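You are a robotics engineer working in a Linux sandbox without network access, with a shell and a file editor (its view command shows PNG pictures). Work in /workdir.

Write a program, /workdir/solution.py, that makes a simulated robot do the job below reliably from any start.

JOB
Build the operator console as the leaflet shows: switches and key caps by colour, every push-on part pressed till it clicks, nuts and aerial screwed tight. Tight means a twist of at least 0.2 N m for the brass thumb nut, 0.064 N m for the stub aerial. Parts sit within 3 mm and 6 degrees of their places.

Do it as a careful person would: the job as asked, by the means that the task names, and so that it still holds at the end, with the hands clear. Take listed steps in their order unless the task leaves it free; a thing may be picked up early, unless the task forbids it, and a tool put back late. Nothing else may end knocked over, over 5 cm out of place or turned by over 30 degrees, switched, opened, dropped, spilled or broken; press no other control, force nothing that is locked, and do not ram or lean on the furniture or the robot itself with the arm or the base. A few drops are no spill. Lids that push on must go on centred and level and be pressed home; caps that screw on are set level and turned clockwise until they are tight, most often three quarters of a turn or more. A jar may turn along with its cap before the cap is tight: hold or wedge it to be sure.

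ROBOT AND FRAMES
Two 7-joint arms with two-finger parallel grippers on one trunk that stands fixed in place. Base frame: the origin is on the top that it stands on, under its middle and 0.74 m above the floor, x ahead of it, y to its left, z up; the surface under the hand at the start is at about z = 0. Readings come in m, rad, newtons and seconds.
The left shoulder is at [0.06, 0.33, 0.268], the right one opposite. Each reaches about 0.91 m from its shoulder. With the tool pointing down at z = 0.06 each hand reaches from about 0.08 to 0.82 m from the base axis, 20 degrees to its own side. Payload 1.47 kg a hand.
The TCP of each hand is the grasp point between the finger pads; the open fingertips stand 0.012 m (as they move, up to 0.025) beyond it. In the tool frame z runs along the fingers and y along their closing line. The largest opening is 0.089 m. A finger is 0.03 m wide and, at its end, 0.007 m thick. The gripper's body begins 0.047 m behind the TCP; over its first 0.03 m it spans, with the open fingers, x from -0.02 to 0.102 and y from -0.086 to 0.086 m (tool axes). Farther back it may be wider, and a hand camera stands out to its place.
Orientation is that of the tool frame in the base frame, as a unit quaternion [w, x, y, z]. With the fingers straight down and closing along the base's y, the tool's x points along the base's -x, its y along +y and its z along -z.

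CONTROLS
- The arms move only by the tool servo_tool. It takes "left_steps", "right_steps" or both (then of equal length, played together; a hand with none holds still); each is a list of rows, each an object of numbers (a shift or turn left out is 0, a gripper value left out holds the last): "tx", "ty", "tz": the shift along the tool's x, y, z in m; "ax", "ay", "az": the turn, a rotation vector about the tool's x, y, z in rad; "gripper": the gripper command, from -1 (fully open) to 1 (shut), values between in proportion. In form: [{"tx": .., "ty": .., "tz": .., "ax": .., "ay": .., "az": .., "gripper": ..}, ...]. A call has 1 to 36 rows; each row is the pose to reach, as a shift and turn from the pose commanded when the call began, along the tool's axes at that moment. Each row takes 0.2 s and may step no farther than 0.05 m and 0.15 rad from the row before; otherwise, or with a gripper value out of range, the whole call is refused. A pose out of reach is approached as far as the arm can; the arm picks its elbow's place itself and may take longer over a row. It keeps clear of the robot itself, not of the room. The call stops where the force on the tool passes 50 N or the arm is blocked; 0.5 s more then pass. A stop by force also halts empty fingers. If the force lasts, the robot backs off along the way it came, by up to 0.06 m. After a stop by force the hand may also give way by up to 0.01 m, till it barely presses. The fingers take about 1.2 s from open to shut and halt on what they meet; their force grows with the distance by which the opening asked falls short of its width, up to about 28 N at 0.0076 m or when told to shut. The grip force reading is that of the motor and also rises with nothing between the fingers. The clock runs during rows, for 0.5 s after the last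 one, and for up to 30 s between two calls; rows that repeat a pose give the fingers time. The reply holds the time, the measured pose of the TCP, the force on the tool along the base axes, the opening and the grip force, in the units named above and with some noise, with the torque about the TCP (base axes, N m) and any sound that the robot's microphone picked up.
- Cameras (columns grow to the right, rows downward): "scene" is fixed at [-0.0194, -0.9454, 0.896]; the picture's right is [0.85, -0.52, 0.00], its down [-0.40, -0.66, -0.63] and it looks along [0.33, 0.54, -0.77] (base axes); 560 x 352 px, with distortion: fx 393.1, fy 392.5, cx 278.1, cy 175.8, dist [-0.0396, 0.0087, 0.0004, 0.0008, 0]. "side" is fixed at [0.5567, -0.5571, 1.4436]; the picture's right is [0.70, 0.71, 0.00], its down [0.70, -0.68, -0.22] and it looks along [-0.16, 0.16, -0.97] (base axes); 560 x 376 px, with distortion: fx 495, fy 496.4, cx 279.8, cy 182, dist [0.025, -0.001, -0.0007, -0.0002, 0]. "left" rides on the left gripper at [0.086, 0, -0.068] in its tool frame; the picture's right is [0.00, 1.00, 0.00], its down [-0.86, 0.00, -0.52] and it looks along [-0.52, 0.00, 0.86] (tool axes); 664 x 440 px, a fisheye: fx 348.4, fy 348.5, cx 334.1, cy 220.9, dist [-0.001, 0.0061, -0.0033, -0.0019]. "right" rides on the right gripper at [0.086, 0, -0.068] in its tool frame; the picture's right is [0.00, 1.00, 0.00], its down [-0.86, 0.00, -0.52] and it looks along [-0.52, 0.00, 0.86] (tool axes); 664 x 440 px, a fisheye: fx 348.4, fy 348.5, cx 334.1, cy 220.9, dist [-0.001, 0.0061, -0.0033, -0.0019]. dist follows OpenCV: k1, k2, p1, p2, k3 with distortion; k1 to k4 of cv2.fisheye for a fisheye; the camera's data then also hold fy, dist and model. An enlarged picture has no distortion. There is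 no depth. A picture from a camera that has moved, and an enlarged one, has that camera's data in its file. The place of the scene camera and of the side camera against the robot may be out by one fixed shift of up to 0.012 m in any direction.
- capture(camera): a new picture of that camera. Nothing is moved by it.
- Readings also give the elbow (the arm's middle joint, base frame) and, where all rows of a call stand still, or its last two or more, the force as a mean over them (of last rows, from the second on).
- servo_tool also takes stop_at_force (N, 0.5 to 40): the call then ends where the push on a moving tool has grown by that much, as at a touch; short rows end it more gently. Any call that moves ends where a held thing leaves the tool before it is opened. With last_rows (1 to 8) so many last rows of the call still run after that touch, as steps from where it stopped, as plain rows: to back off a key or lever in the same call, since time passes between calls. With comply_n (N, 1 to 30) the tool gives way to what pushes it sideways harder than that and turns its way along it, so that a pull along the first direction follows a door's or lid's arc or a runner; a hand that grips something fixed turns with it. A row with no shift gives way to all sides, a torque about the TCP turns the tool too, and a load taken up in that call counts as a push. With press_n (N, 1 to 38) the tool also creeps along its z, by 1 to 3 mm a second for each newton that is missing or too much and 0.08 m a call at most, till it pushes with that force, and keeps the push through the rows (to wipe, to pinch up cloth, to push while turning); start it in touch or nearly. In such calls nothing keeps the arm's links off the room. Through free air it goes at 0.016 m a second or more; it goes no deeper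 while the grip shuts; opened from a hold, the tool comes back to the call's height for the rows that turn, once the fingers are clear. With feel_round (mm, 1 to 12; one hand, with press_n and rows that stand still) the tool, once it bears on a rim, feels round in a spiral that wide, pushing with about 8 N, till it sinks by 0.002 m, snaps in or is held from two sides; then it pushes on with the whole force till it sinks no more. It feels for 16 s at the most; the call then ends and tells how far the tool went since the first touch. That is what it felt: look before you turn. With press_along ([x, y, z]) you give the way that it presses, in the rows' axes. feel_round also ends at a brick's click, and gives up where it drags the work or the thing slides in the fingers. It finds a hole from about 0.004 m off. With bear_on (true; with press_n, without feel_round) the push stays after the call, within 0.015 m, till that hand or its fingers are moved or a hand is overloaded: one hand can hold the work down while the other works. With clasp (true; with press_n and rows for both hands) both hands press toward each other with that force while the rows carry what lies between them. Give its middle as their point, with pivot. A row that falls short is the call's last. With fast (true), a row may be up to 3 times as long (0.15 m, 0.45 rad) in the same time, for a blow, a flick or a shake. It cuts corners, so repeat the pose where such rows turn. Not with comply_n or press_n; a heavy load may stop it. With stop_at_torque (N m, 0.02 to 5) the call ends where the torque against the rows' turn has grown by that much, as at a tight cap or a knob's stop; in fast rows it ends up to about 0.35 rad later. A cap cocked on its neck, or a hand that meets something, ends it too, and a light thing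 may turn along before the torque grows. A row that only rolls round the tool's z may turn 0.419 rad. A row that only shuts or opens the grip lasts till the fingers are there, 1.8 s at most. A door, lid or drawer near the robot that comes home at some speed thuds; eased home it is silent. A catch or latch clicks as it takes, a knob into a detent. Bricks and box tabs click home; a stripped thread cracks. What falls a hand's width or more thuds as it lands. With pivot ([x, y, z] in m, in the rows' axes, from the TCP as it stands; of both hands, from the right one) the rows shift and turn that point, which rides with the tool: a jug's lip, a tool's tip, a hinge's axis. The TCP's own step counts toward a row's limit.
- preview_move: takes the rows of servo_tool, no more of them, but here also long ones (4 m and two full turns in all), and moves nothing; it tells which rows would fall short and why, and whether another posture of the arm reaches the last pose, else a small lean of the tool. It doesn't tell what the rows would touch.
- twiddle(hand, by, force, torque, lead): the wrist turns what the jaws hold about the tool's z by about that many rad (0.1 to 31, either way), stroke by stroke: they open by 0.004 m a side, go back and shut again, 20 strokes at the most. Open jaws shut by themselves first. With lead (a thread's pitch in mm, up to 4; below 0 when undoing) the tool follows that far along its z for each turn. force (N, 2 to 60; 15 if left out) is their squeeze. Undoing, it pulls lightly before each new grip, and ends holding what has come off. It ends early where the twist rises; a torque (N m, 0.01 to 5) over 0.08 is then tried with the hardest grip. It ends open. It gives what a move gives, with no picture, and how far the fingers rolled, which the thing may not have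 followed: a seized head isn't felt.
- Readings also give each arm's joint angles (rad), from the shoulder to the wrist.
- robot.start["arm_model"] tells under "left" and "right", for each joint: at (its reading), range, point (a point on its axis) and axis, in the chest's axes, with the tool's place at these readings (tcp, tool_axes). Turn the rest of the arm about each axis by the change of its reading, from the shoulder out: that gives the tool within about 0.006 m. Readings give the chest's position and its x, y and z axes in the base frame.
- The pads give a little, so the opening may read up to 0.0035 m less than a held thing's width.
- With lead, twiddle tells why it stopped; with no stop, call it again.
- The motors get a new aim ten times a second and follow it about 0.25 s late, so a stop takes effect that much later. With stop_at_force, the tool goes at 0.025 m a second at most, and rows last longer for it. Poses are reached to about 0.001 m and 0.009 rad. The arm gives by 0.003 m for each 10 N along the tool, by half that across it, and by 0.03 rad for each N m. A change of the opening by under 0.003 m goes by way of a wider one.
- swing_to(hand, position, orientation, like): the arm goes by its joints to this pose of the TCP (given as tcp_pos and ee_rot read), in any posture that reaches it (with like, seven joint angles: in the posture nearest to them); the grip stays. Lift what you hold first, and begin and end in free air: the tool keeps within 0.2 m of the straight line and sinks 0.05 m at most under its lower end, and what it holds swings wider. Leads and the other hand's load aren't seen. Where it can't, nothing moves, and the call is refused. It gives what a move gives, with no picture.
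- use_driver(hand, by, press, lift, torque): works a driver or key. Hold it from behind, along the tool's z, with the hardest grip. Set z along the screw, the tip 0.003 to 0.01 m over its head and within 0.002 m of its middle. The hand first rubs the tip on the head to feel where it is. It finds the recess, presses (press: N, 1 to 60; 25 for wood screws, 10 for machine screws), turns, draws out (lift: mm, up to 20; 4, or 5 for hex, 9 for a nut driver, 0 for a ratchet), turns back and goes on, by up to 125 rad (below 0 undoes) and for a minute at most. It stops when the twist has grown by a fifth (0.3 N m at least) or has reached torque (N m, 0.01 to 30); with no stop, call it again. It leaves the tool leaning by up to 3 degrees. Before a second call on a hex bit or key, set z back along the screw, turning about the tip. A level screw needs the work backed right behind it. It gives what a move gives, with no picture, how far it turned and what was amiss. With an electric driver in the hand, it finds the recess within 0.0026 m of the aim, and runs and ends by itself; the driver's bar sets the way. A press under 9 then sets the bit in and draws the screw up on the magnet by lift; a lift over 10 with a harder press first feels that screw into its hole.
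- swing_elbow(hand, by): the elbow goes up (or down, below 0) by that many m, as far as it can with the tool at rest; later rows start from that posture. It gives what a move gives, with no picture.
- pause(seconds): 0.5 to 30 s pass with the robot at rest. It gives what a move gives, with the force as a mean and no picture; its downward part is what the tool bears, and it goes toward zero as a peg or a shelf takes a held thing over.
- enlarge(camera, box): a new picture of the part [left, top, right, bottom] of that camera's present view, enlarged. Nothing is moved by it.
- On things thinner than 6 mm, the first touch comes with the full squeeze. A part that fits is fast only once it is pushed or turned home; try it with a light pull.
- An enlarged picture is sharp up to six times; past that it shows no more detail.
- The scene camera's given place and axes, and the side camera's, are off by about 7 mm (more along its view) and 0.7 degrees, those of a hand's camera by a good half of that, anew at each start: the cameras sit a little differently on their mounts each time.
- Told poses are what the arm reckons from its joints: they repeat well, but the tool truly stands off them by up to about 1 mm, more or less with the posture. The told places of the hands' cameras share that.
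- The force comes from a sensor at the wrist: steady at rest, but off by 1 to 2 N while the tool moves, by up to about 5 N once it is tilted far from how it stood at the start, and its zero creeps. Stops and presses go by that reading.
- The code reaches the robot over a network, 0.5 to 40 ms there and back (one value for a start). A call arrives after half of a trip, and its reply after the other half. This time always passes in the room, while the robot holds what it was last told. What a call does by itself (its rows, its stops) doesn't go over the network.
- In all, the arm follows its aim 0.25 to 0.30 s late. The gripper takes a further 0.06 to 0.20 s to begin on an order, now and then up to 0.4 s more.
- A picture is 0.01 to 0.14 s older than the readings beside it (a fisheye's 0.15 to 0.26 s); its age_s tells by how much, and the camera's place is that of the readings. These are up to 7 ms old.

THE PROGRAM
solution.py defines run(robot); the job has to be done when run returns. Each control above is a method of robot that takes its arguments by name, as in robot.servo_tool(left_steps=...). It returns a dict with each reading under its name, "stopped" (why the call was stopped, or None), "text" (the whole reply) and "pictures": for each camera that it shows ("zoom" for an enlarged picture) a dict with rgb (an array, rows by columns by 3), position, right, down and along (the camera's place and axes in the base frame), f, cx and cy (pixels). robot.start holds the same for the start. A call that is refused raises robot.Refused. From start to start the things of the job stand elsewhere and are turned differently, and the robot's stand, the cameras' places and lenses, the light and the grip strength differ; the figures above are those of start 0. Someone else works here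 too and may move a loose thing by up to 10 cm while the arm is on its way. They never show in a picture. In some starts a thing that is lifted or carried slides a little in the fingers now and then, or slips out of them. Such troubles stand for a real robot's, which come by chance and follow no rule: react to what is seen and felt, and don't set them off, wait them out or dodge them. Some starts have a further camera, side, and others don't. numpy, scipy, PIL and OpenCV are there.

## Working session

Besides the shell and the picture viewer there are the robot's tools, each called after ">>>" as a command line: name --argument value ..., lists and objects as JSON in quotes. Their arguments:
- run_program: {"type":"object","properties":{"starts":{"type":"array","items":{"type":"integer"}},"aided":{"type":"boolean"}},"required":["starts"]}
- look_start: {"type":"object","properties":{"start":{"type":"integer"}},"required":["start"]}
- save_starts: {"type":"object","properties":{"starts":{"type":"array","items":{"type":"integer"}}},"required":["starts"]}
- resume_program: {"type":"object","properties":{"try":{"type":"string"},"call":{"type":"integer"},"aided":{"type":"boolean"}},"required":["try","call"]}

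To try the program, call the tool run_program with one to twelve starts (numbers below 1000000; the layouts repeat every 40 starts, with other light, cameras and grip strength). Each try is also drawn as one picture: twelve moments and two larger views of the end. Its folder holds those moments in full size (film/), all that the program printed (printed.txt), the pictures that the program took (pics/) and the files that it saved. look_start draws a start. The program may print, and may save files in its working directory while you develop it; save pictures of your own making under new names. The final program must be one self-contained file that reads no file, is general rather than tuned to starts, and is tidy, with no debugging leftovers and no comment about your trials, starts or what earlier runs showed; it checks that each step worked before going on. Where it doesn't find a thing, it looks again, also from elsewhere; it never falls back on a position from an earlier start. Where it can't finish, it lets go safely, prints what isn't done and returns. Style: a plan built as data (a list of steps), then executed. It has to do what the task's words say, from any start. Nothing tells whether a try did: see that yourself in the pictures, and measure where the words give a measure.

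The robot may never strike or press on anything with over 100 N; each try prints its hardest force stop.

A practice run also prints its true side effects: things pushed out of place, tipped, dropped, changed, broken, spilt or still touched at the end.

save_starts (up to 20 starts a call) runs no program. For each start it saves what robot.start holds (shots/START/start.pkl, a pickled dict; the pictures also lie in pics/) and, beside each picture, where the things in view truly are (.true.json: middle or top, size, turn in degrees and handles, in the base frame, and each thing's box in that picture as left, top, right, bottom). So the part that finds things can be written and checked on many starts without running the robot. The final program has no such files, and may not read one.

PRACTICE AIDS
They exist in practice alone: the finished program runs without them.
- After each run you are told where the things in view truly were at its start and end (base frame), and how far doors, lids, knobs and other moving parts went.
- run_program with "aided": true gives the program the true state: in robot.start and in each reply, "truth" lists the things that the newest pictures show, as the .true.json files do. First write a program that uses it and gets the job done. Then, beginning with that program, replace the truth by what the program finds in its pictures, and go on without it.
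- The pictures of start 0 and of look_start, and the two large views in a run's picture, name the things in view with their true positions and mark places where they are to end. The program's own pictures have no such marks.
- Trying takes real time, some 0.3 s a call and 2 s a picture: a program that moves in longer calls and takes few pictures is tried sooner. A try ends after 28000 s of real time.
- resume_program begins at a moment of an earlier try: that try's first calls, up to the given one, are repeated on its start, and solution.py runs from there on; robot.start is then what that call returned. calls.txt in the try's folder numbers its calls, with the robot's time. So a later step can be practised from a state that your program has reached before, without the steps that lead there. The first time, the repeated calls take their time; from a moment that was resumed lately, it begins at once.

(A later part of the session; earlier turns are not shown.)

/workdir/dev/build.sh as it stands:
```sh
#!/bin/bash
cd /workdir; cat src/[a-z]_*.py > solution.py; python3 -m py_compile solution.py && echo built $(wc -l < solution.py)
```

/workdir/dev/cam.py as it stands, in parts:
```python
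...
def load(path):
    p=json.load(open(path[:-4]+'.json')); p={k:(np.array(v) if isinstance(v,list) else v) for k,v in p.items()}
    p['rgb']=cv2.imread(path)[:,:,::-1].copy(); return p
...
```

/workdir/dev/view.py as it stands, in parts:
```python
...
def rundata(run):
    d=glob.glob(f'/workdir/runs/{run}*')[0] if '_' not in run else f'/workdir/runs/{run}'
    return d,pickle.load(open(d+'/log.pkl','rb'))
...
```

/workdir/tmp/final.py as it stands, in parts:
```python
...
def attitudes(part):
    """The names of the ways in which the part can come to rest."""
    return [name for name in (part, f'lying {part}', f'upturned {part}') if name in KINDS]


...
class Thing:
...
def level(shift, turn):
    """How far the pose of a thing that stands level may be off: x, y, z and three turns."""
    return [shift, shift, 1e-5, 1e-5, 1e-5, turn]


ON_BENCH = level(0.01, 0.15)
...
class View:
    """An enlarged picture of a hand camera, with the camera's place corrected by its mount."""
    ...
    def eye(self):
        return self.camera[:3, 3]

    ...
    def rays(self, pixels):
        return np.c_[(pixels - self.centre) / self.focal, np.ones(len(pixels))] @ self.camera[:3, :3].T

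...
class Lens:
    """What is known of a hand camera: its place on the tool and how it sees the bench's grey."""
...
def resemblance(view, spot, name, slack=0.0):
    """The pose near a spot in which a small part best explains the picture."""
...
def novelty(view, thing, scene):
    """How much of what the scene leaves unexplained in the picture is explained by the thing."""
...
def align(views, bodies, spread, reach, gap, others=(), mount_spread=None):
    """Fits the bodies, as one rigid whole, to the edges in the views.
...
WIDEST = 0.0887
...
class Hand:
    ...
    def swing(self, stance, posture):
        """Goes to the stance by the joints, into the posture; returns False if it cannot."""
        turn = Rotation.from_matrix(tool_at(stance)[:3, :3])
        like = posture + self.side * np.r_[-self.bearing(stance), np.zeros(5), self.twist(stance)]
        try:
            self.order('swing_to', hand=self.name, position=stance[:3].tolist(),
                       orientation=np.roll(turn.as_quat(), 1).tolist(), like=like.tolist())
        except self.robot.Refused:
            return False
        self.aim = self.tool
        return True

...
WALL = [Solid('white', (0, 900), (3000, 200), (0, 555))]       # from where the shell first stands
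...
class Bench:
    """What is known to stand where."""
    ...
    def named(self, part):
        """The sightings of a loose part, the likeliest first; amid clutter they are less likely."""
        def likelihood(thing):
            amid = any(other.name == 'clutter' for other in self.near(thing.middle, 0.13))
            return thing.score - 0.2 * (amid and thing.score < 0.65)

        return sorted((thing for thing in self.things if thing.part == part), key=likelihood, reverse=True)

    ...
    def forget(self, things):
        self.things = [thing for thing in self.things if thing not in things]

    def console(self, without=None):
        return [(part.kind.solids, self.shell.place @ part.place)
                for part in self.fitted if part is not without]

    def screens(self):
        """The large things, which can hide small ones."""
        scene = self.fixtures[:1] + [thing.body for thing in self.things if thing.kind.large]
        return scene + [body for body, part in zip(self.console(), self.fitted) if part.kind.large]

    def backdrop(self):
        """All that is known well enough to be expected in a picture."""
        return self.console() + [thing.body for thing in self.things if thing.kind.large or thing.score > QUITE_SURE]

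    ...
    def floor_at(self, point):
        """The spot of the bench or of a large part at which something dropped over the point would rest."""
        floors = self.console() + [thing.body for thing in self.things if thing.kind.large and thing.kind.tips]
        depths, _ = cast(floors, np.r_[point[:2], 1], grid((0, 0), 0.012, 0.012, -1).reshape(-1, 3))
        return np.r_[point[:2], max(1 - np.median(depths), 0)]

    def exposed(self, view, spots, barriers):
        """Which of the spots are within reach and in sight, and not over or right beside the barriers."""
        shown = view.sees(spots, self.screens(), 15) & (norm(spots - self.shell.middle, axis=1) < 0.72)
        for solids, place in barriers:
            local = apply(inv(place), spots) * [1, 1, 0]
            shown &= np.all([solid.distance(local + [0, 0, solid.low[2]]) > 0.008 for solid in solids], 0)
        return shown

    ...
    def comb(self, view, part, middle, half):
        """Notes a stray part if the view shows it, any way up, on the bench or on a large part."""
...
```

```bash
cd /workdir; ls runs/036_start258; ls runs/036_start258/pics | wc -l; ls runs/036_start258/pics | tr '\n' ' ' | cut -c1-2500; echo; sed -n 1,3p runs/036_start258/calls.txt | cut -c1-200; awk 'NR>=95 && NR<=200' runs/036_start258/calls.txt | cut -c1-110
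```

```text
calls.txt
film
film.png
pics
printed.txt
solution.py
116
000_left.json 000_left.png 000_right.json 000_right.png 000_scene.json 000_scene.png 000_side.json 000_side.png 001_right.json 001_right.png 002_left.json 002_left.png 017_zoom.json 017_zoom.png 021_zoom.json 021_zoom.png 027_zoom.json 027_zoom.png 033_zoom.json 033_zoom.png 040_zoom.json 040_zoom.png 045_zoom.json 045_zoom.png 055_zoom.json 055_zoom.png 061_zoom.json 061_zoom.png 066_zoom.json 066_zoom.png 071_zoom.json 071_zoom.png 079_zoom.json 079_zoom.png 085_zoom.json 085_zoom.png 091_zoom.json 091_zoom.png 097_zoom.json 097_zoom.png 101_zoom.json 101_zoom.png 115_zoom.json 115_zoom.png 129_zoom.json 129_zoom.png 134_zoom.json 134_zoom.png 139_zoom.json 139_zoom.png 145_zoom.json 145_zoom.png 153_zoom.json 153_zoom.png 160_zoom.json 160_zoom.png 170_zoom.json 170_zoom.png 178_zoom.json 178_zoom.png 187_zoom.json 187_zoom.png 193_zoom.json 193_zoom.png 202_zoom.json 202_zoom.png 214_zoom.json 214_zoom.png 219_zoom.json 219_zoom.png 230_zoom.json 230_zoom.png 235_zoom.json 235_zoom.png 247_zoom.json 247_zoom.png 253_zoom.json 253_zoom.png 258_zoom.json 258_zoom.png 266_zoom.json 266_zoom.png 274_zoom.json 274_zoom.png 282_zoom.json 282_zoom.png 291_zoom.json 291_zoom.png 297_zoom.json 297_zoom.png 302_zoom.json 302_zoom.png 307_zoom.json 307_zoom.png 312_zoom.json 312_zoom.png 318_zoom.json 318_zoom.png 323_zoom.json 323_zoom.png 328_zoom.json 328_zoom.png 333_zoom.json 333_zoom.png 340_zoom.json 340_zoom.png 349_zoom.json 349_zoom.png 356_zoom.json 356_zoom.png 361_zoom.json 361_zoom.png 366_zoom.json 366_zoom.png 371_zoom.json 371_zoom.png 

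1 0.1 s capture
2 0.1 s capture
3 1.3 s servo_tool
95 114.4 s servo_tool
96 115.4 s pause
97 115.5 s enlarge
98 115.5 s preview_move
99 118.9 s servo_tool
100 122.1 s servo_tool
101 122.2 s preview_move
102 125.3 s servo_tool
103 126.0 s servo_tool
104 129.2 s servo_tool
105 129.9 s servo_tool
106 131.1 s swing_elbow
107 132.1 s pause
108 132.1 s enlarge
109 132.2 s preview_move
110 134.9 s servo_tool
111 136.4 s swing_elbow
112 137.5 s pause
113 137.5 s enlarge
114 137.6 s preview_move
115 140.3 s servo_tool
116 141.3 s pause
117 141.4 s enlarge
118 146.4 s preview_move
119 149.6 s servo_tool
120 152.7 s servo_tool
121 153.8 s pause
122 153.8 s enlarge
123 153.9 s preview_move
124 158.2 s servo_tool
125 159.0 s servo_tool
126 159.0 s preview_move
127 162.5 s servo_tool
128 163.6 s pause
129 163.6 s enlarge
130 183.1 s servo_tool
131 183.1 s preview_move
132 185.7 s servo_tool
133 186.4 s servo_tool
134 187.4 s pause
135 187.5 s enlarge
136 190.3 s servo_tool
137 191.1 s servo_tool
138 192.0 s servo_tool
139 193.0 s servo_tool
140 193.9 s servo_tool
141 196.6 s servo_tool
142 197.9 s servo_tool
143 198.9 s pause
144 199.0 s enlarge
145 200.5 s servo_tool
146 200.6 s preview_move
147 202.6 s servo_tool
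148 203.6 s swing_elbow
149 204.5 s servo_tool
150 205.5 s pause
151 205.6 s enlarge
152 207.2 s servo_tool
153 208.7 s servo_tool
154 210.4 s servo_tool
155 211.4 s servo_tool
156 212.8 s servo_tool
157 214.4 s servo_tool
158 215.4 s pause
159 215.4 s enlarge
160 217.0 s servo_tool
161 218.0 s servo_tool
162 218.0 s preview_move
163 220.2 s servo_tool
164 221.2 s pause
165 221.2 s enlarge
166 223.9 s servo_tool
167 224.8 s servo_tool
168 225.8 s servo_tool
169 226.7 s servo_tool
170 229.4 s servo_tool
171 230.5 s servo_tool
172 231.5 s pause
173 231.6 s enlarge
174 233.2 s servo_tool
175 233.2 s preview_move
176 235.8 s servo_tool
177 237.1 s servo_tool
178 238.2 s servo_tool
179 238.2 s preview_move
180 240.4 s servo_tool
181 241.3 s swing_elbow
182 242.9 s servo_tool
183 243.9 s pause
184 243.9 s enlarge
185 261.1 s preview_move
186 262.9 s servo_tool
187 263.9 s pause
188 263.9 s enlarge
189 278.8 s preview_move
190 282.8 s servo_tool
191 284.1 s swing_elbow
192 287.1 s swing_to
193 288.5 s servo_tool
194 288.5 s preview_move
195 293.8 s servo_tool
196 294.9 s pause
197 294.9 s enlarge
198 310.7 s preview_move
199 313.6 s servo_tool
200 314.6 s pause
```

View /workdir/runs/036_start258/film.png

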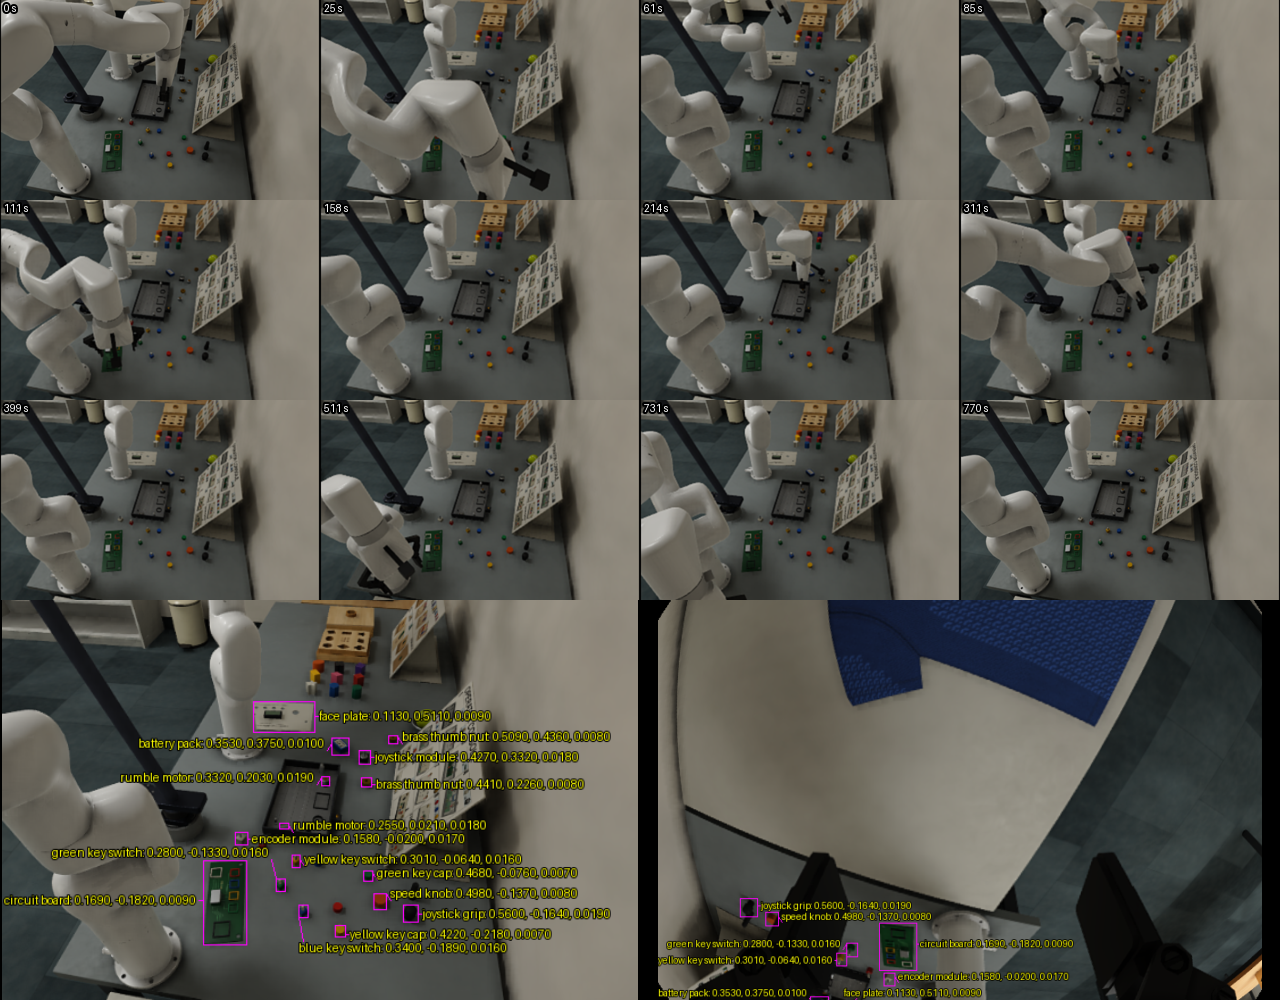

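```bash
cd /workdir; python3 - <<'E'
import json,cv2,numpy as np,glob
fs=sorted(glob.glob('runs/036_start258/pics/*_zoom.png'))
fs=[f for f in fs if int(f.split('/')[-1][:3])>=170]
P=np.array([0.255,0.021,0.018]); tiles=[]
for f in fs:
    d=json.load(open(f[:-3]+'json')); im=cv2.imread(f)
    if f==fs[0]: print(d, im.shape)
    r=P-np.array(d['position']); z=r@d['along']
    u=d['cx']+d['f']*(r@d['right'])/z; v=d['cy']+d['f']*(r@d['down'])/z
    ok=z>0 and 0<u<im.shape[1] and 0<v<im.shape[0]
    print(f[-12:-9], np.round(d['position'],3), int(u),int(v), ok)
    if ok:
        h=int(d['f']*0.06/z); M=np.float32([[150/h,0,150-u*150/h],[0,150/h,150-v*150/h]])
        t=cv2.warpAffine(im,M,(300,300),flags=cv2.INTER_CUBIC); t=(255*(t/255.)**0.7).astype(np.uint8)
        cv2.putText(t,f[-12:-9],(4,18),0,0.6,(0,255,255),2); tiles.append(t)
while len(tiles)%4: tiles.append(np.zeros((300,300,3),np.uint8))
cv2.imwrite('tmp/m258.png',np.vstack([np.hstack(tiles[i:i+4]) for i in range(0,len(tiles),4)]))
E
cat src/z_debug.py; cat dev/mkexp.py | head -60; ls dev
```

```text
{'position': [0.4916, 0.1015, 0.101], 'right': [-0.7052, -0.709, -0.0003], 'down': [-0.6084, 0.6048, 0.5139], 'along': [-0.3641, 0.3626, -0.8579], 'f': 626.0, 'cx': 334.6, 'cy': 160.8, 'age_s': 0.217} (664, 664, 3)
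170 [0.492 0.102 0.101] 1428 417 False
178 [0.419 0.202 0.137] 903 485 False
187 [0.418 0.203 0.144] 942 526 False
193 [0.532 0.25  0.174] 2051 165 False
202 [0.531 0.251 0.101] 2916 58 False
214 [0.339 0.058 0.36 ] 465 391 True
219 [0.205 0.196 0.36 ] 495 72 True
230 [ 0.466 -0.053  0.359] 71 550 True
235 [ 0.192 -0.042  0.359] 387 208 True
247 [0.474 0.21  0.361] 679 572 False
253 [0.248 0.163 0.361] 500 175 True
258 [0.533 0.15  0.36 ] 643 641 True
266 [ 0.211 -0.152  0.361] 201 63 True
274 [0.24  0.429 0.36 ] 852 604 False
282 [ 0.526 -0.16   0.358] -36 628 False
291 [0.506 0.434 0.36 ] 790 792 False
297 [ 0.256 -0.446  0.359] -225 688 False
302 [ 0.541 -0.451  0.36 ] -171 868 False
307 [ 0.247 -0.729  0.361] -48 1154 False
312 [ 0.518 -0.787  0.359] -95 1213 False
318 [0.33  0.306 0.361] 775 415 False
323 [0.608 0.306 0.36 ] 727 787 False
328 [0.317 0.005 0.361] 395 420 True
333 [0.326 0.571 0.36 ] 789 878 False
340 [ 0.599 -0.013  0.36 ] 55 739 False
349 [0.616 0.596 0.361] 763 1026 False
356 [ 0.333 -0.314  0.36 ] -185 440 False
361 [ 0.595 -0.301  0.36 ] -123 795 False
366 [ 0.289 -0.596  0.361] -133 973 False
371 [ 0.58  -0.619  0.359] -141 1073 False


# ---- debug
import pickle, time as _time, traceback as _tb, os as _os
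_LOG = open('log.txt', 'w', buffering=1); _T0 = _time.time(); _STATE = {}; _VIEWS = []
_os.makedirs('v', exist_ok=True)
def _fmt(a):
    if isinstance(a, np.ndarray) and a.shape == (6,): return f'{(a[:3]*1000).round(1).tolist()}mm {(a[3:]*1000).round().astype(int).tolist()}mrad'
    if isinstance(a, np.ndarray): return str(a.round(3).tolist())
    if isinstance(a, float): return f'{a:.4g}' if abs(a) < .1 else f'{a:.2f}'
    return str(a)
def trace(*a, view=None, bodies=()):
    if view is not None:
        view.rec.setdefault('bodies', []).append([(s, p.copy()) for s, p in bodies]); view.rec['tag'] += ' ' + str(a[0]); view.rec['mount'] = view.lens.mount.copy()
    if a[0]: print(f"[{_STATE.get('t', 0):.0f}/{_time.time()-_T0:.0f}]", *map(_fmt, a), *([f"v{view.rec['i']}"] if view is not None else []), file=_LOG)
def extra(hand): return [l for l in hand.reading['text'].split('\n') if l and not l.startswith(('left_', 'right_', 'chest', 'time_s', 'strokes')) and 'joints allow' not in l and 'changed by as much' not in l]
def say(tag, hand, stance):
    if tag == 'over' and hand.folds([stance]): trace('folded', hand.read('joint angles').round(2).tolist())
    trace(tag, round((hand.tool[2, 3] - stance[2]) / MM, 1), ((hand.tool[:2, 3] - stance[:2]) / MM).round(1), 'F', hand.read('ft_force').round(0).astype(int), *([extra(hand)] if extra(hand) else []))
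def _world():
    b = _STATE['b'].bench
    return b.shell and (b.shell.place.copy(), [(t.name, t.place.copy(), t.score, t.stray) for t in b.things], [(t.name, t.place) for t in b.fitted])
_look = Hand.look
def _look2(self, point, radius):
    v = _look(self, point, radius); p = _STATE['zoom']; i = len(_VIEWS); cv2.imwrite(f'v/{i}.png', p['rgb'][:, :, ::-1])
    v.rec = dict(i=i, f=p['f'], cx=p['cx'], cy=p['cy'], tool=v.tool, w=self.opening, world=_world(), hand=self.name, mount=self.lens.mount.copy(), grey=self.lens.grey, tag='', t=_STATE.get('t'), point=np.array(point), load=self.load and (self.load.name, self.load.place.copy()), q=self.read('joint angles'))
    _VIEWS.append(v.rec); return v
Hand.look = _look2
def _wrap(cls, name, after):
    f = getattr(cls, name)
    def g(self, *a, **k):
        try: r = f(self, *a, **k)
        except Mishap as e: raise
        after(self, r, *a, **k); return r
    setattr(cls, name, g)
_d = lambda t: f'{t.name}({t.middle[0]:.3f},{t.middle[1]:.3f},{f"z{t.middle[2]*1000:.0f}," if abs(t.middle[2]) > .001 else ""}{np.degrees(yaw_of(t.place)):.0f};{t.score:.2f})'
_wrap(Builder, 'calibrate', lambda s, r, h, *a: trace('mount', h.name, step_of(inv(Lens.NOMINAL) @ h.lens.mount), _d(s.bench.shell), s.bench.shell.middle))
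_wrap(Builder, 'survey', lambda s, r: trace('survey', *map(_d, [t for t in s.bench.things if t.name != 'clutter'])))
_wrap(Builder, 'measure', lambda s, r, h, t: trace('measured', _d(r), 'moved', ((r.middle - t.middle)[:2] * 1000).round(1), f'v{len(_VIEWS)-1}'))
_wrap(Builder, 'pick', lambda s, r, *a: trace('picked', *((r.name, 'w', r.opening, 'gf', float(r.read('grasp_force')), r.stance.round(2), 'q', r.read('joint angles').round(1).tolist()) if r else ('NONE',))))
_wrap(Hand, 'swing_home', lambda s, r, *a: _STATE['b'].bench.shell and trace('swung', s.name))
_wrap(Hand, 'swing', lambda s, r, st, a: a is AT_REST or trace('gate', r, s.read('joint angles').round(2).tolist()))
_wrap(Builder, 'go', lambda s, r, h, g, **k: r or trace('no way', h.name, g))
_wrap(Builder, 'set_down', lambda s, r, h, *a: trace('set down', _d(s.bench.things[-1])))
_wrap(Builder, 'observe', lambda s, r, p, *a, **k: s.bench.shell and trace('observe', np.array(p[:2]), r and f"v{r.rec['i']}"))
class _Spy:
    def __init__(s, r): s._r = r; s.start = r.start; s.Refused = r.Refused
    def __getattr__(s, n):
        def f(**k):
            if _STATE.get('n', 0) > 1900 and not _STATE.get('cap'): _STATE['cap'] = 1; raise Impasse('call cap')
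            try: r = getattr(s._r, n)(**k)
            except s.Refused as e: trace('REFUSED', n, str(e)[:200]); raise
            _STATE['t'] = r.get('time_s', _STATE.get('t', 0)); _STATE['n'] = _STATE.get('n', 0) + 1
            if n == 'swing_elbow': _STATE['elbows'] = _STATE.get('elbows', 0) + 1; trace('elbow', k['hand'], np.round(_STATE['q'][k['hand']][1:3], 1), np.round(r[k['hand'] + '_joint angles'][1:3], 1), ((np.array(r[k['hand'] + '_tcp_pos']) - _STATE['p'][k['hand']]) * 1000).round(1), r['stopped'] or '')
            if 'left_tcp_pos' in r: _STATE['q'] = {h: r[h + '_joint angles'] for h in ('left', 'right')}; _STATE['p'] = {h: np.array(r[h + '_tcp_pos']) for h in ('left', 'right')}
            if n == 'enlarge': _STATE['zoom'] = r['pictures']['zoom']
            if n == 'preview_move' and 'short' in r['text']: trace('preview', r['text'][:200])
            odd = [l for l in r['text'].split('\n') if l.startswith('heard') and 'snap' not in l]
            if odd or (r['stopped'] and 'stop_at_force' not in k and 'feel_round' not in k and n != 'twiddle') or (r['stopped'] and 'left' in r['stopped'].replace('left hand','').replace('left tool','')): trace('!!', n, r['stopped'], odd)
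            return r
        return f
_init = Builder.__init__
def _init2(self, robot): _STATE['b'] = self; _init(self, robot)
Builder.__init__ = _init2
_co = Builder.carry_out
def _co2(self, step):
    _STATE['step'] = step
    _STATE.setdefault('snaps', []).append(pickle.dumps(dict(call=_STATE['n'], step=next(i for i, s in enumerate(PLAN) if s is step), shell=self.bench.shell.place, things=[(t.name, t.place, t.score, t.stray) for t in self.bench.things], fitted=[(t.name, t.place) for t in self.bench.fitted], lens=[(h.lens.mount, h.lens.grey) for h in self.hands])))
    trace('=====', step.part, 'call', _STATE['n']); return _co(self, step)
Builder.carry_out = _co2
_run = run
def run(robot):
    try: _run(_Spy(robot))
    except Exception: print(_tb.format_exc()[-900:]); trace(_tb.format_exc())
    finally:
        for r in _VIEWS: r['bodies'] = [[([s.__dict__ for s in so], p) for so, p in b] for b in r.get('bodies', [])]
        pickle.dump(dict(views=_VIEWS, snaps=_STATE.get('snaps'), grey={h.name: h.lens.grey for h in _STATE['b'].hands}), open('log.pkl', 'wb')); trace('end')
# usage: mkexp.py RUN k codefile  -> solution.py that restores the bench of snapshot k and runs exp(B, robot)
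import sys,pickle,glob
L=pickle.load(open(f'/workdir/runs/{sys.argv[1]}/log.pkl','rb')); s=L['snaps'][int(sys.argv[2])]
src=''.join(open(f).read() for f in sorted(glob.glob('/workdir/src/[a-z]_*.py')))
src+=f'''
_SNAP = pickle.loads({s!r})
def _run(robot):
    B = Builder(robot); b = B.bench; s = _SNAP; _STATE['n'] = _STATE.get('n', 0)
    b.shell = Thing('shell', s['shell']); b.things = [Thing(*t) for t in s['things']]; b.fitted = [Thing(*t) for t in s['fitted']]; b.fixtures[1:] = [(WALL, b.shell.place)]
    for h, (m, g) in zip(B.hands, s['lens']): h.lens.mount = m; h.lens.grey = g
    exp(B, robot, s['step'])
'''+open(sys.argv[3]).read()
open('/workdir/solution.py','w').write(src); print('snapshot call',pickle.loads(s)['call'])
__pycache__
ba.py
build.sh
cam.py
exp.py
f.sh
final.sh
geo1.py
geo2.py
geo3.py
grid.py
hook1.py
lg.sh
list.py
load.py
main.py
mkexp.py
mock.py
models.py
mont.py
mosaic.py
mot.py
obs.py
par.sh
refine.py
show.py
sub.py
t1.py
t_after.py
t_att.py
t_att2.py
t_big.py
t_c2.py
t_cal.py
t_close.py
t_col.py
t_comb.py
t_conf.py
t_g.py
t_leaf.py
t_leaf0.py
t_leaf2.py
t_loc.py
t_loc2.py
t_loc3.py
t_loc4.py
t_loc5.py
t_m.py
t_patch.py
t_q.py
t_rel.py
t_s2.py
t_scan.py
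t_sh.py
t_shape.py
t_shape2.py
t_small.py
t_v.py
truth.py
view.py
vis.py
```

View /workdir/tmp/m258.png

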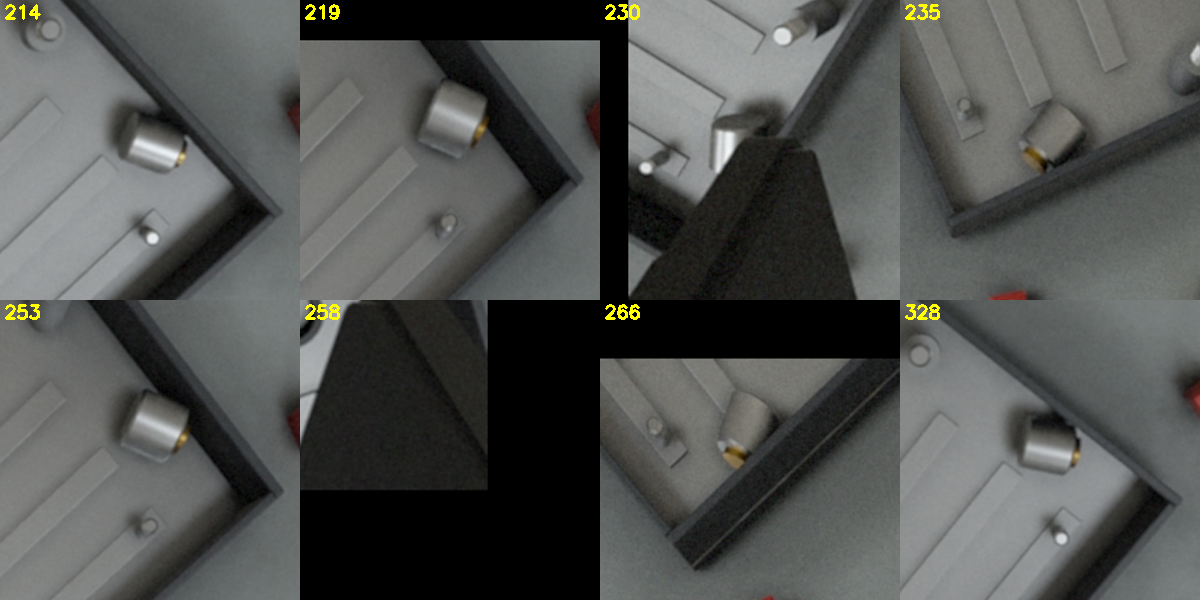

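```bash
cd /workdir; cp solution.py tmp/final_036.py; cp -r src tmp/src_036; dev/build.sh; cat dev/t_c2.py; cat dev/load.py; grep -n "def comb" -A22 src/d_bench.py
```

```text
built 1953
from t_comb import *
import re
for r in sys.argv[1:]:
    ids=None
    if ':' in r: r,ids=r.split(':'); ids=[int(x) for x in ids.split(',')]
    d,L=rundata(r); lines=open(d+'/log.txt').read().split('\n')
    for k,l in enumerate(lines):
        if '] comb' in l:
            i=int(l.split()[-1][1:])
            if ids and i not in ids: continue
            m=re.search(r'comb (?:lying |upturned )?([a-z ]+)\(',l); part=m[1]
            v=getview(d,L,i); b=world(v); b.fixtures[1:]=[(WALL,b.shell.place)]; b.forget([t for t in b.named(part) if t.stray])
            O=[]; main.trace=lambda *a,**kw: O.append(a[1:]); t=time.time(); b.comb(v,part,v.rec['point'],0.15)
            later=next((re.search(r'measured (.*?\))',x)[1] for x in lines[k:] if 'measured' in x and part in x),'')
            print(r,i,'OLD',re.search(r'comb (.*?\))',l)[1],'| NEW',*O[0][:3],'| later',later,f'{time.time()-t:.0f}s',flush=True)
import sys,pickle,glob,types,os
sys.path.insert(0,'/workdir/dev')
import numpy as np, faulthandler; faulthandler.enable()
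np.set_printoptions(precision=4,suppress=True,linewidth=160)
src=''.join(open(f).read() for f in sorted(glob.glob('/workdir/src/[a-y]_*.py')))
open('/workdir/dev/main.py','w').write(src)
from main import *
import main
from truth import truth
def oldviews(run):
    L=pickle.load(open(f'/workdir/runs/{run}/log.pkl','rb')); lens={'left':Lens(),'right':Lens()}; V=[]
    for p in L:
        T=np.eye(4); T[:3,:3]=Rotation.from_matrix(np.c_[p['right'],p['down'],p['along']]@Lens.NOMINAL[:3,:3].T).as_matrix(); T[:3,3]=p['tcp']
        v=View(p,T,p['w'],lens[p['hand']]); v.rgb=p['rgb']; v.tag=p['tag']; V.append(v)
    for l in lens.values():
        vs=[v for v in V if v.lens is l][:2]
        if vs: l.grey=np.percentile(np.vstack([v.image[:500:4,::4].reshape(-1,3) for v in vs]),45,0)
    return V
TN={'battery pack':'battery','circuit board':'board','face plate':'plate','rumble motor':'motor','brass thumb nut':'nut','joystick module':'joystick','joystick grip':'grip','encoder module':'encoder','speed knob':'knob'}
def tr(s): return [(TN.get(t['name'],t['name'].replace(' key','')),np.array(t['centre']),np.radians(t['yaw'])) for t in truth(s)]
RUNS=[os.path.basename(r) for r in sorted(glob.glob('/workdir/runs/01[01]_start*'))]
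155:    def comb(self, view, part, middle, half):
156-        """Notes a stray part if the view shows it, any way up, on the bench or on a large part."""
157-        def likely(things):
158-            tops = np.array([thing.middle + [0, 0, 0.012] for thing in things]).reshape(-1, 3)
159-            return sorted(compress(things, self.exposed(view, tops, barriers)), key=lambda thing: -thing.score)
160-
161-        barriers = self.fixtures + [thing.body for thing in self.things if thing.kind.large and not thing.kind.tips]
162-        tiles, sightings = [self.floor_at(tile) for tile in grid(middle, half, 0.04).reshape(-1, 3)], []
163-        for rough in likely([resemblance(view, tile, name, 0.022) for tile in tiles for name in attitudes(part)])[:40]:
164-            if all(other.name != rough.name or norm((other.middle - rough.middle)[:2]) > 0.006 for other in sightings):
165-                thing = resemblance(view, self.floor_at(rough.middle), rough.name)
166-                thing.place, agreed = align([view], [thing.body], ON_BENCH, 0.003, 0.0015, self.screens())
167-                thing.score, thing.stray = agreed * novelty(view, thing, self.backdrop()), True
168-                sightings.append(thing)
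169-        trace('comb', *map(_d, likely(sightings)[:6]), view=view, bodies=[t.body for t in likely(sightings)[:1]])
170-        for best in likely(sightings)[:1]:
171-            if best.score > 0.17:
172-                self.note(best)
173-
174-    def review(self, view, middle, half):
175-        """Lets a close view overrule what was known of the small things that it shows."""
176-        known = self.near(middle, half)
177-        spots = np.array([thing.middle + [0, 0, 0.01] for thing in known]).reshape(-1, 3)
```

>>> run_program --starts '[258]' --aided false

```text
start 258: the program ran to its end; ended at 1731 s after 1023 calls; force stops 0; side effects: none; picture: runs/037_start258/film.png
truly, at the start (base frame, m): battery pack middle [0.353, 0.375, 0.01], turned 131.0 degrees; circuit board middle [0.169, -0.182, 0.009], turned 104.0 degrees; face plate middle [0.113, 0.511, 0.009], turned -175.0 degrees; rumble motor middle [0.47, 0.311, 0.011], turned -101.0 degrees; brass thumb nut middle [0.509, 0.436, 0.008], turned 167.0 degrees; rumble motor middle [0.431, 0.161, 0.011], turned 88.0 degrees; brass thumb nut middle [0.441, 0.226, 0.008], turned -52.0 degrees; joystick module middle [0.427, 0.332, 0.018], turned 86.0 degrees; joystick grip middle [0.56, -0.164, 0.019], turned 134.0 degrees; encoder module middle [0.158, -0.02, 0.017], turned -21.0 degrees; speed knob middle [0.498, -0.137, 0.008], turned 127.0 degrees; green key switch middle [0.28, -0.133, 0.016], turned -128.0 degrees; green key cap middle [0.468, -0.076, 0.007], turned 135.0 degrees; yellow key switch middle [0.301, -0.064, 0.016], turned 48.0 degrees; yellow key cap middle [0.422, -0.218, 0.007], turned -29.0 degrees; blue key switch middle [0.34, -0.189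, 0.016], turned 43.0 degrees
truly, at the end (base frame, m): battery pack middle [0.331, 0.135, 0.018], turned 90.0 degrees; circuit board middle [0.259, 0.135, 0.019], turned -90.0 degrees; face plate middle [0.286, 0.134, 0.04], turned -90.0 degrees; rumble motor middle [0.331, 0.067, 0.019], turned -56.0 degrees; brass thumb nut middle [0.315, 0.247, 0.042], turned 121.0 degrees; rumble motor middle [0.332, 0.203, 0.019], turned 134.0 degrees; brass thumb nut middle [0.314, 0.023, 0.042], turned -86.0 degrees; joystick module middle [0.263, 0.207, 0.031], turned 90.0 degrees; joystick grip middle [0.263, 0.207, 0.057], turned 148.0 degrees; encoder module middle [0.283, 0.067, 0.03], turned -1.0 degrees; speed knob middle [0.283, 0.067, 0.045], turned 164.0 degrees; green key switch middle [0.241, 0.161, 0.029], turned 180.0 degrees; green key cap middle [0.241, 0.161, 0.044], turned 91.0 degrees; yellow key switch middle [0.241, 0.131, 0.029], turned 0.0 degrees; yellow key cap middle [0.241, 0.131, 0.044], turned -73.0 degrees; blue key switch middle [0.241, 0.101, 0.029], turned 0.0 degrees
encoder: the fingers did not close on the encoder
encoder: the encoder is no longer where it was
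green switch: the green switch has slid in the fingers
green switch: the green switch has slid in the fingers
green switch: the green switch has slid in the fingers
The console is built.
```

```bash
cd /workdir/dev; cat t_comb.py | head -40; cat > t_258.py <<'E'
from t_comb import *
import json
d,L=rundata('037_start258'); S=pickle.loads(L['snaps'][1])
def bench():
    b=Bench(); b.shell=Thing('shell',S['shell']); b.things=[Thing(*t) for t in S['things']]; b.fitted=[Thing(*t) for t in S['fitted']]; b.fixtures[1:]=[(WALL,b.shell.place)]
    b.forget(b.named('motor')); return b
def old(i):
    f=f'/workdir/runs/036_start258/pics/{i:03d}_zoom'; p=json.load(open(f+'.json')); p['rgb']=cv2.imread(f+'.png')[:,:,::-1]
    T=np.eye(4); T[:3,:3]=Rotation.from_matrix(np.c_[p['right'],p['down'],p['along']]@Lens.NOMINAL[:3,:3].T).as_matrix(); T[:3,3]=np.array(p['position'])-T[:3,:3]@Lens.NOMINAL[:3,3]
    out=[]
    for m,g in S['lens']:
        l=Lens(); l.mount=m; l.grey=g; v=View(p,T,WIDEST,l); v.rgb=p['rgb']
        pl,a=align([v],bench().console(),level(1e-4,1e-4),0.001,0.003); out.append((a,v))
    v=max(out,key=lambda o:o[0])[1]
    ray=v.rays(np.array([[332,332.]]))[0]; v.point=v.eye-ray*v.eye[2]/ray[2]
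    return v
P=np.array([0.255,0.021,0.0086])
if __name__=='__main__':
  for i in (214,219,235,253,266,328):
    v=old(i); b=bench(); O=[]; main.trace=lambda *a,**kw: O.append(a[1:]); t=time.time(); b.comb(v,'motor',v.point,0.15)
    print(i,v.point.round(2),*O[0],f'{time.time()-t:.0f}s')
    print('   floor',b.floor_at(P))
    for n in attitudes('motor'):
        r=resemblance(v,P,n); s=r.score; r.place,a=align([v],[r.body],ON_BENCH,0.003,0.0015,b.screens())
        print('   ',main._d(r),f'res {s:.2f} agreed {a:.2f} nov {novelty(v,r,b.backdrop()):.2f}', b.exposed(v,(r.middle+[0,0,.012])[None],b.fixtures))
E
OMP_NUM_THREADS=1 python3 t_258.py
```

```text
from view import *
import time
main.trace=lambda *a,**k: OUT.append(a[1:])
main._d=lambda t: f'{t.name}({t.middle[0]:.3f},{t.middle[1]:.3f},z{t.middle[2]*1000:.0f},{np.degrees(yaw_of(t.place)):.0f};{t.score:.2f})'
def world(v):
    s,th,fi=v.rec['world']; b=Bench(); b.shell=Thing('shell',s); b.things=[Thing(*t) for t in th]; b.fitted=[Thing(*t) for t in fi]; return b
CASES={'017_start13':[(37,'encoder',(.31,-.14)),(41,'joystick',(.3,-.306)),(45,'green switch',(.33,-.177)),(49,'red switch',(.292,-.25)),(53,'yellow switch',(.291,-.201)),(57,'blue switch',(.345,-.309)),(61,'green cap',(.354,-.242))],
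'017_start15':[(27,'nut',(.305,-.234)),(31,'yellow cap',(.299,-.39)),(35,'knob',(.309,-.326)),(39,'grip',(.29,-.346)),(43,'aerial',(.285,-.28)),(47,'blue cap',(.355,-.405)),(51,'nut',(.346,-.381))],
'016_start7':[(30,'motor',(.41,.225)),(31,'motor',(.41,.225)),(40,'motor',(.41,.225))]}
if os.path.exists('cases.py'): exec(open('cases.py').read())
if __name__=='__main__':
  ims=[]
  for r in sys.argv[1:]:
    d,L=rundata(r); extra=[]
    for i,part,xy in CASES[r]:
        v=getview(d,L,i)
        if 'world' in v.rec: b=world(v)
        else: s,b=snap(L,1); b.forget(b.named('motor'))
        b.things+=extra; OUT=[]; t=time.time(); n=len(b.named(part)); b.comb(v,part,v.rec['point'],0.15)
        new=[x for x in b.named(part) if x.stray and x not in extra]
        print(r,i,'OK ' if new and norm(new[0].middle[:2]-xy)<.012 else 'BAD',*OUT[0][:4],f'{time.time()-t:.1f}s',flush=True)
        if new and r!='016_start7': extra+=new
        if new:
            im=draw(v,[[new[0].body]],v.rgb.shape[0]*2,0.001); c=v.pixels(new[0].middle+[0,0,.01])*2; ims.append(im.crop((c[0]-130,c[1]-130,c[0]+130,c[1]+130)))
  sheet(ims,f'/workdir/tmp/comb{len(sys.argv)}.png',cols=6)
214 [0.34 0.06 0.  ] upturned motor(0.164,-0.019,z0,-0;0.18) lying motor(0.163,-0.017,z0,159;0.17) lying motor(0.254,0.000,z0,-108;-0.01) upturned motor(0.313,-0.003,z-0,0;-0.01) motor(0.163,-0.020,z-0,0;-0.01) lying motor(0.358,-0.002,z-0,-105;-0.01) 10s
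   floor [0.255  0.021  0.0086]
    motor(0.255,0.024,z9,0;0.11) res 0.11 agreed 0.26 nov -0.12 [ True]
    lying motor(0.257,0.023,z9,-156;0.28) res 0.28 agreed 0.51 nov 0.09 [ True]
    upturned motor(0.254,0.025,z9,0;0.26) res 0.26 agreed 0.39 nov 0.12 [ True]
219 [0.21 0.2  0.  ] upturned motor(0.254,0.027,z9,0;0.11) lying motor(0.254,0.030,z9,-159;0.05) upturned motor(0.227,0.210,z9,0;0.05) upturned motor(0.330,0.204,z9,-0;0.04) lying motor(0.024,0.262,z0,17;0.02) upturned motor(0.228,0.237,z9,0;0.01) 11s
   floor [0.255  0.021  0.0086]
    motor(0.254,0.025,z9,0;0.10) res 0.10 agreed 0.21 nov -0.06 [ True]
    lying motor(0.253,0.024,z9,24;0.26) res 0.26 agreed 0.78 nov 0.54 [ True]
    upturned motor(0.254,0.027,z9,0;0.28) res 0.28 agreed 0.24 nov 0.44 [ True]
235 [ 0.19 -0.03  0.  ] lying motor(0.255,0.022,z9,25;0.08) lying motor(0.246,0.037,z9,177;0.06) lying motor(0.246,0.037,z9,177;0.06) upturned motor(0.251,0.039,z9,-0;0.06) lying motor(0.151,-0.146,z3,106;0.05) upturned motor(0.160,-0.020,z0,0;0.01) 11s
   floor [0.255  0.021  0.0086]
    motor(0.243,0.015,z9,0;0.18) res 0.18 agreed 0.27 nov -0.41 [ True]
    lying motor(0.256,0.021,z9,14;0.39) res 0.39 agreed 0.44 nov 0.12 [ True]
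    upturned motor(0.256,0.022,z9,0;0.28) res 0.28 agreed 0.69 nov -0.16 [ True]
253 [0.25 0.16 0.  ] lying motor(0.162,-0.016,z-0,158;0.11) upturned motor(0.160,-0.016,z-0,-0;0.08) upturned motor(0.160,-0.016,z-0,0;0.08) upturned motor(0.233,0.039,z9,0;0.03) motor(0.331,0.203,z12,-0;0.01) lying motor(0.215,0.272,z0,72;-0.00) 11s
   floor [0.255  0.021  0.0086]
    motor(0.254,0.025,z9,-0;0.10) res 0.10 agreed 0.27 nov -0.28 [ True]
    lying motor(0.257,0.026,z9,-175;0.26) res 0.26 agreed 0.24 nov 0.27 [ True]
    upturned motor(0.253,0.027,z9,0;0.26) res 0.26 agreed 0.32 nov 0.30 [ True]
266 [ 0.21 -0.14  0.  ] lying motor(0.160,-0.025,z0,155;0.19) upturned motor(0.162,-0.024,z0,0;0.14) upturned motor(0.162,-0.024,z0,0;0.14) lying motor(0.256,0.044,z9,-84;0.12) upturned motor(0.152,-0.151,z3,-0;0.06) motor(0.152,-0.151,z3,-0;0.05) 11s
   floor [0.255  0.021  0.0086]
    motor(0.247,0.011,z9,0;0.22) res 0.22 agreed 0.25 nov -0.84 [False]
    lying motor(0.254,0.021,z9,28;0.28) res 0.28 agreed 0.61 nov -0.14 [ True]
    upturned motor(0.239,0.017,z9,0;0.31) res 0.31 agreed 0.43 nov -0.37 [ True]
328 [0.32 0.   0.  ] lying motor(0.163,-0.018,z0,150;0.15) upturned motor(0.165,-0.021,z0,0;0.13) lying motor(0.257,0.023,z9,-153;0.08) upturned motor(0.254,0.025,z9,-0;0.04) motor(0.163,-0.021,z-0,-0;-0.03) upturned motor(0.220,-0.006,z0,0;-0.04) 9s
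   floor [0.255  0.021  0.0086]
    motor(0.255,0.024,z9,0;0.14) res 0.14 agreed 0.30 nov -0.01 [ True]
    lying motor(0.257,0.023,z9,-153;0.31) res 0.31 agreed 0.56 nov 0.15 [ True]
    upturned motor(0.254,0.025,z9,0;0.27) res 0.27 agreed 0.30 nov 0.15 [ True]
```

```bash
cd /workdir/dev; cat mock.py | head -70; cat view.py | head -30; grep -l "] comb" ../runs/0[23]*/log.txt | tr '\n' ' '
```

```text
# offline stand-in for the robot: python3 mock.py RUN  (layout taken from that run's first snapshot)
import sys,os,pickle,glob,time
import numpy as np, cv2
os.makedirs('/workdir/tmp/mock',exist_ok=True); os.chdir('/workdir/tmp/mock')
np.set_printoptions(precision=4,suppress=True,linewidth=160)
exec(compile(open('/workdir/solution.py').read(),'/workdir/solution.py','exec'))
rng=np.random.default_rng(1); COLOURS['paper']=(2.9,2.85,2.7); KINDS['leaflet'].solids[0].colour='paper'
class Mock:
    class Refused(Exception): pass
    def __init__(s,run):
        L=pickle.load(open(f'/workdir/runs/{run}/log.pkl','rb')); S=pickle.loads(L['snaps'][0])
        s.shell=pose(*S['shell'][:2,3],0,yaw_of(S['shell'])); s.things=[]
        for n,p,sc,*_ in sorted(S['things'],key=lambda t:-t[2]):
            if n!='clutter' and sum(t.name==n for t in s.things)<(2 if n in('motor','nut') else 1): s.things.append(Thing(n,pose(*p[:2,3],0,yaw_of(p))))
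        s.T={'left':tool_at([.46,0.1,.25,0+np.pi,0]),'right':tool_at([.35,-.44,.35,np.pi,0])}; s.w={'left':.0887,'right':.0887}
        s.held={}; s.t=0; s.turned=0; s.start=s.reply(); s.hook=lambda *a:None; s.done=[]
    def reply(s,text='',stopped=None,**k):
        r=dict(text=text+(f'\nstopped: {stopped}' if stopped else ''),stopped=stopped,time_s=s.t,**k)
        for h,T in s.T.items():
            r.update({f'{h}_tcp_pos':T[:3,3].copy(),f'{h}_ee_rot':np.roll(Rotation.from_matrix(T[:3,:3]).as_quat(),1),f'{h}_gripper_width':s.w[h],f'{h}_ft_force':np.zeros(3),f'{h}_ft_torque':np.zeros(3),f'{h}_grasp_force':0,f'{h}_joint angles':np.zeros(7)})
        return r
    def capture(s,camera): return s.reply(pictures={camera:dict(f=348.,cx=332.,cy=220.,rgb=np.zeros((440,664,3)))})
    def pause(s,seconds): s.t+=seconds; return s.reply()
    def preview_move(s,**k): return s.reply('ok')
    def swing_to(s,hand,position,orientation,like=None):
        T=pose(*position); T[:3,:3]=Rotation.from_quat(np.roll(orientation,-1)).as_matrix(); s.T[hand]=T; s.t+=2; return s.reply()
    def enlarge(s,camera,box):
        m=(np.array(box[:2])+box[2:])/2-(332,220); a=norm(m)/348; half=(box[2]-box[0])/2/348; n=500
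        cam=s.T[camera]@Lens.NOMINAL; nom=cam.copy()
        d=np.r_[np.sin(a)*m/(norm(m)+1e-9),np.cos(a)]; f=n/2/np.tan(half)*np.cos(a)**-1.5; c=n/2-f*d[:2]/d[2]
        scene=[(KINDS['shell'].solids,s.shell)]+[t.body for t in s.things]+[(finger_solids(s.w[camera]),s.T[camera])]
        return s.reply(pictures=dict(zoom=dict(rgb=paint2(scene,cam,f,c,n),f=f,cx=c[0],cy=c[1],right=nom[:3,0],down=nom[:3,1],along=nom[:3,2])))
    def floor(s,t):
        for st in PLAN:
            p=s.shell@st.place
            if st.part==t.name and norm(p[:2,3]-t.middle[:2])<.012 and st not in s.done:
                ok=norm(p[:2,3]-t.middle[:2])<.0009
                return (p[2,3]+(st.travel-.001 if st.fixing=='screw' else 0) if ok else st.entry*MM),(st if ok else None)
        return 0,None
    def low(s,t): return min(apply(t.place,so.outline(np.array([9.,0,0]),.002)[0])[:,2].min() for so in t.kind.solids)
    def servo_tool(s,left_steps=None,right_steps=None,stop_at_force=None,press_n=None,feel_round=None,**k):
        h='left' if left_steps else 'right'; rows=left_steps or right_steps; T0=s.T[h].copy(); text='';stopped=None; prev=np.zeros(6); s.t+=.5
        assert len(rows)<=36
        for r in rows:
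            v=np.array([r.get(a,0) for a in('tx','ty','tz','ax','ay','az')]); d=step_of(inv(nudge(prev))@nudge(v)); prev=v; s.t+=.2
            assert norm(d[:3])<=.05 and norm(d[3:])<=.15,d
            T=T0@nudge(v)
            if press_n: T=pose(0,0,-.02)@T
            if h in s.held:
                t,rel=s.held[h]; t.place=T@rel
                if feel_round:
                    for st in PLAN:
                        e=(s.shell@st.place)[:2,3]-t.middle[:2]
                        if st.part==t.name and norm(e)<.003: T=pose(*e)@T; t.place=T@rel; T0=pose(*e)@T0
                z,st=s.floor(t); lo=s.low(t)
                if lo<z-1e-4:
                    T=pose(0,0,z-lo)@T; t.place=T@rel
                    if st and st.fixing=='click' and press_n: text='heard: snap'
                    if not press_n:
                        stopped='force'; s.T[h]=T
                        if not stop_at_force and lo<z-.004: print('MOCK: rammed',t.name,lo,z)
                        break
            s.T[h]=T
            if 'gripper' in r: s.jaws(h,(1-r['gripper'])/2*.0887)
        s.hook(s,h)
        return s.reply(text,stopped)
    def land(s,t):
        c=apply(t.place,[0,0,t.kind.size[2]/2]); a=t.place[:3,2]; th=np.arccos(np.clip(a[2],-1,1)); crit=np.arctan(t.kind.size[0]/t.kind.size[2])
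        scene=[(KINDS['shell'].solids,s.shell)]+[(KINDS[st.part].solids,s.shell@st.place) for st in s.done]
        z=max(0,1-cast(scene,np.r_[c[:2],1],np.array([[0,0,-1.]]))[0][0]); y=t.place[:3,1]; yaw=np.arctan2(-y[0],y[1])
# usage: view.py run ids...  -> tmp/view.png
from load import *
from PIL import Image, ImageDraw
def rundata(run):
    d=glob.glob(f'/workdir/runs/{run}*')[0] if '_' not in run else f'/workdir/runs/{run}'
    return d,pickle.load(open(d+'/log.pkl','rb'))
def getview(d,L,i,lens=None):
    r=L['views'][i]; rgb=np.array(Image.open(f'{d}/v/{i}.png').convert('RGB'))
    if lens is None:
        lens=Lens(); lens.mount=r['mount']; lens.grey=L['grey'][r['hand']]
    v=View(dict(rgb=rgb,f=r['f'],cx=r['cx'],cy=r['cy']),r['tool'],r['w'],lens); v.rgb=rgb; v.rec=r; return v
def solids(ds):
    o=[]
    for dd in ds:
        s=Solid.__new__(Solid); s.__dict__.update(dd); o.append(s)
    return o
def draw(v,groups,size=760,gap=0.001):
    im=Image.fromarray(v.rgb); k=size/max(im.size); im=im.resize((int(im.size[0]*k),int(im.size[1]*k)),Image.LANCZOS); dr=ImageDraw.Draw(im)
    for g,c in zip(groups,['magenta','cyan','lime','red']*3):
        try: pts,px,_,_=expected_edges(v,g,[],gap)
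        except Exception as e: continue
        for x,y in (px+.5)*k-.5: dr.point([(x,y),(x+1,y)],fill=c)
    dr.text((4,4),f"{v.rec['i']} {v.rec['tag']}",fill='yellow'); return im
def sheet(ims,name='/workdir/tmp/view.png',cols=2):
    cols=min(cols,len(ims)); w=max(i.size[0] for i in ims); h=max(i.size[1] for i in ims)
    S=Image.new('RGB',(w*cols,h*((len(ims)+cols-1)//cols)))
    for k,i in enumerate(ims): S.paste(i,(w*(k%cols),h*(k//cols)))
    S.save(name)
def snap(L,k):
    s=pickle.loads(L['snaps'][k]); b=Bench(); b.shell=Thing('shell',s['shell']); b.things=[Thing(*t) for t in s['things']]; b.fitted=[Thing(*t) for t in s['fitted']]; return s,b
../runs/022_start36/log.txt ../runs/022_start37/log.txt ../runs/022_start38/log.txt ../runs/022_start48/log.txt ../runs/022_start56/log.txt ../runs/022_start58/log.txt ../runs/022_start66/log.txt ../runs/024_start107/log.txt ../runs/024_start110/log.txt ../runs/024_start112/log.txt ../runs/024_start114/log.txt ../runs/024_start115/log.txt ../runs/024_start82/log.txt ../runs/024_start98/log.txt ../runs/028_start152/log.txt ../runs/031_start103/log.txt ../runs/031_start105/log.txt ../runs/031_start106/log.txt ../runs/031_start125/log.txt ../runs/031_start84/log.txt ../runs/031_start88/log.txt ../runs/031_start92/log.txt ../runs/031_start93/log.txt ../runs/031_start95/log.txt ../runs/032_start93/log.txt ../runs/034_start160/log.txt ../runs/034_start161/log.txt ../runs/034_start163/log.txt ../runs/034_start173/log.txt ../runs/034_start189/log.txt ../runs/034_start198/log.txt ../runs/034_start199/log.txt ../runs/035_start202/log.txt ../runs/035_start208/log.txt ../runs/035_start209/log.txt ../runs/035_start211/log.txt ../runs/035_start232/log.txt ../runs/037_start258/log.txt 
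```

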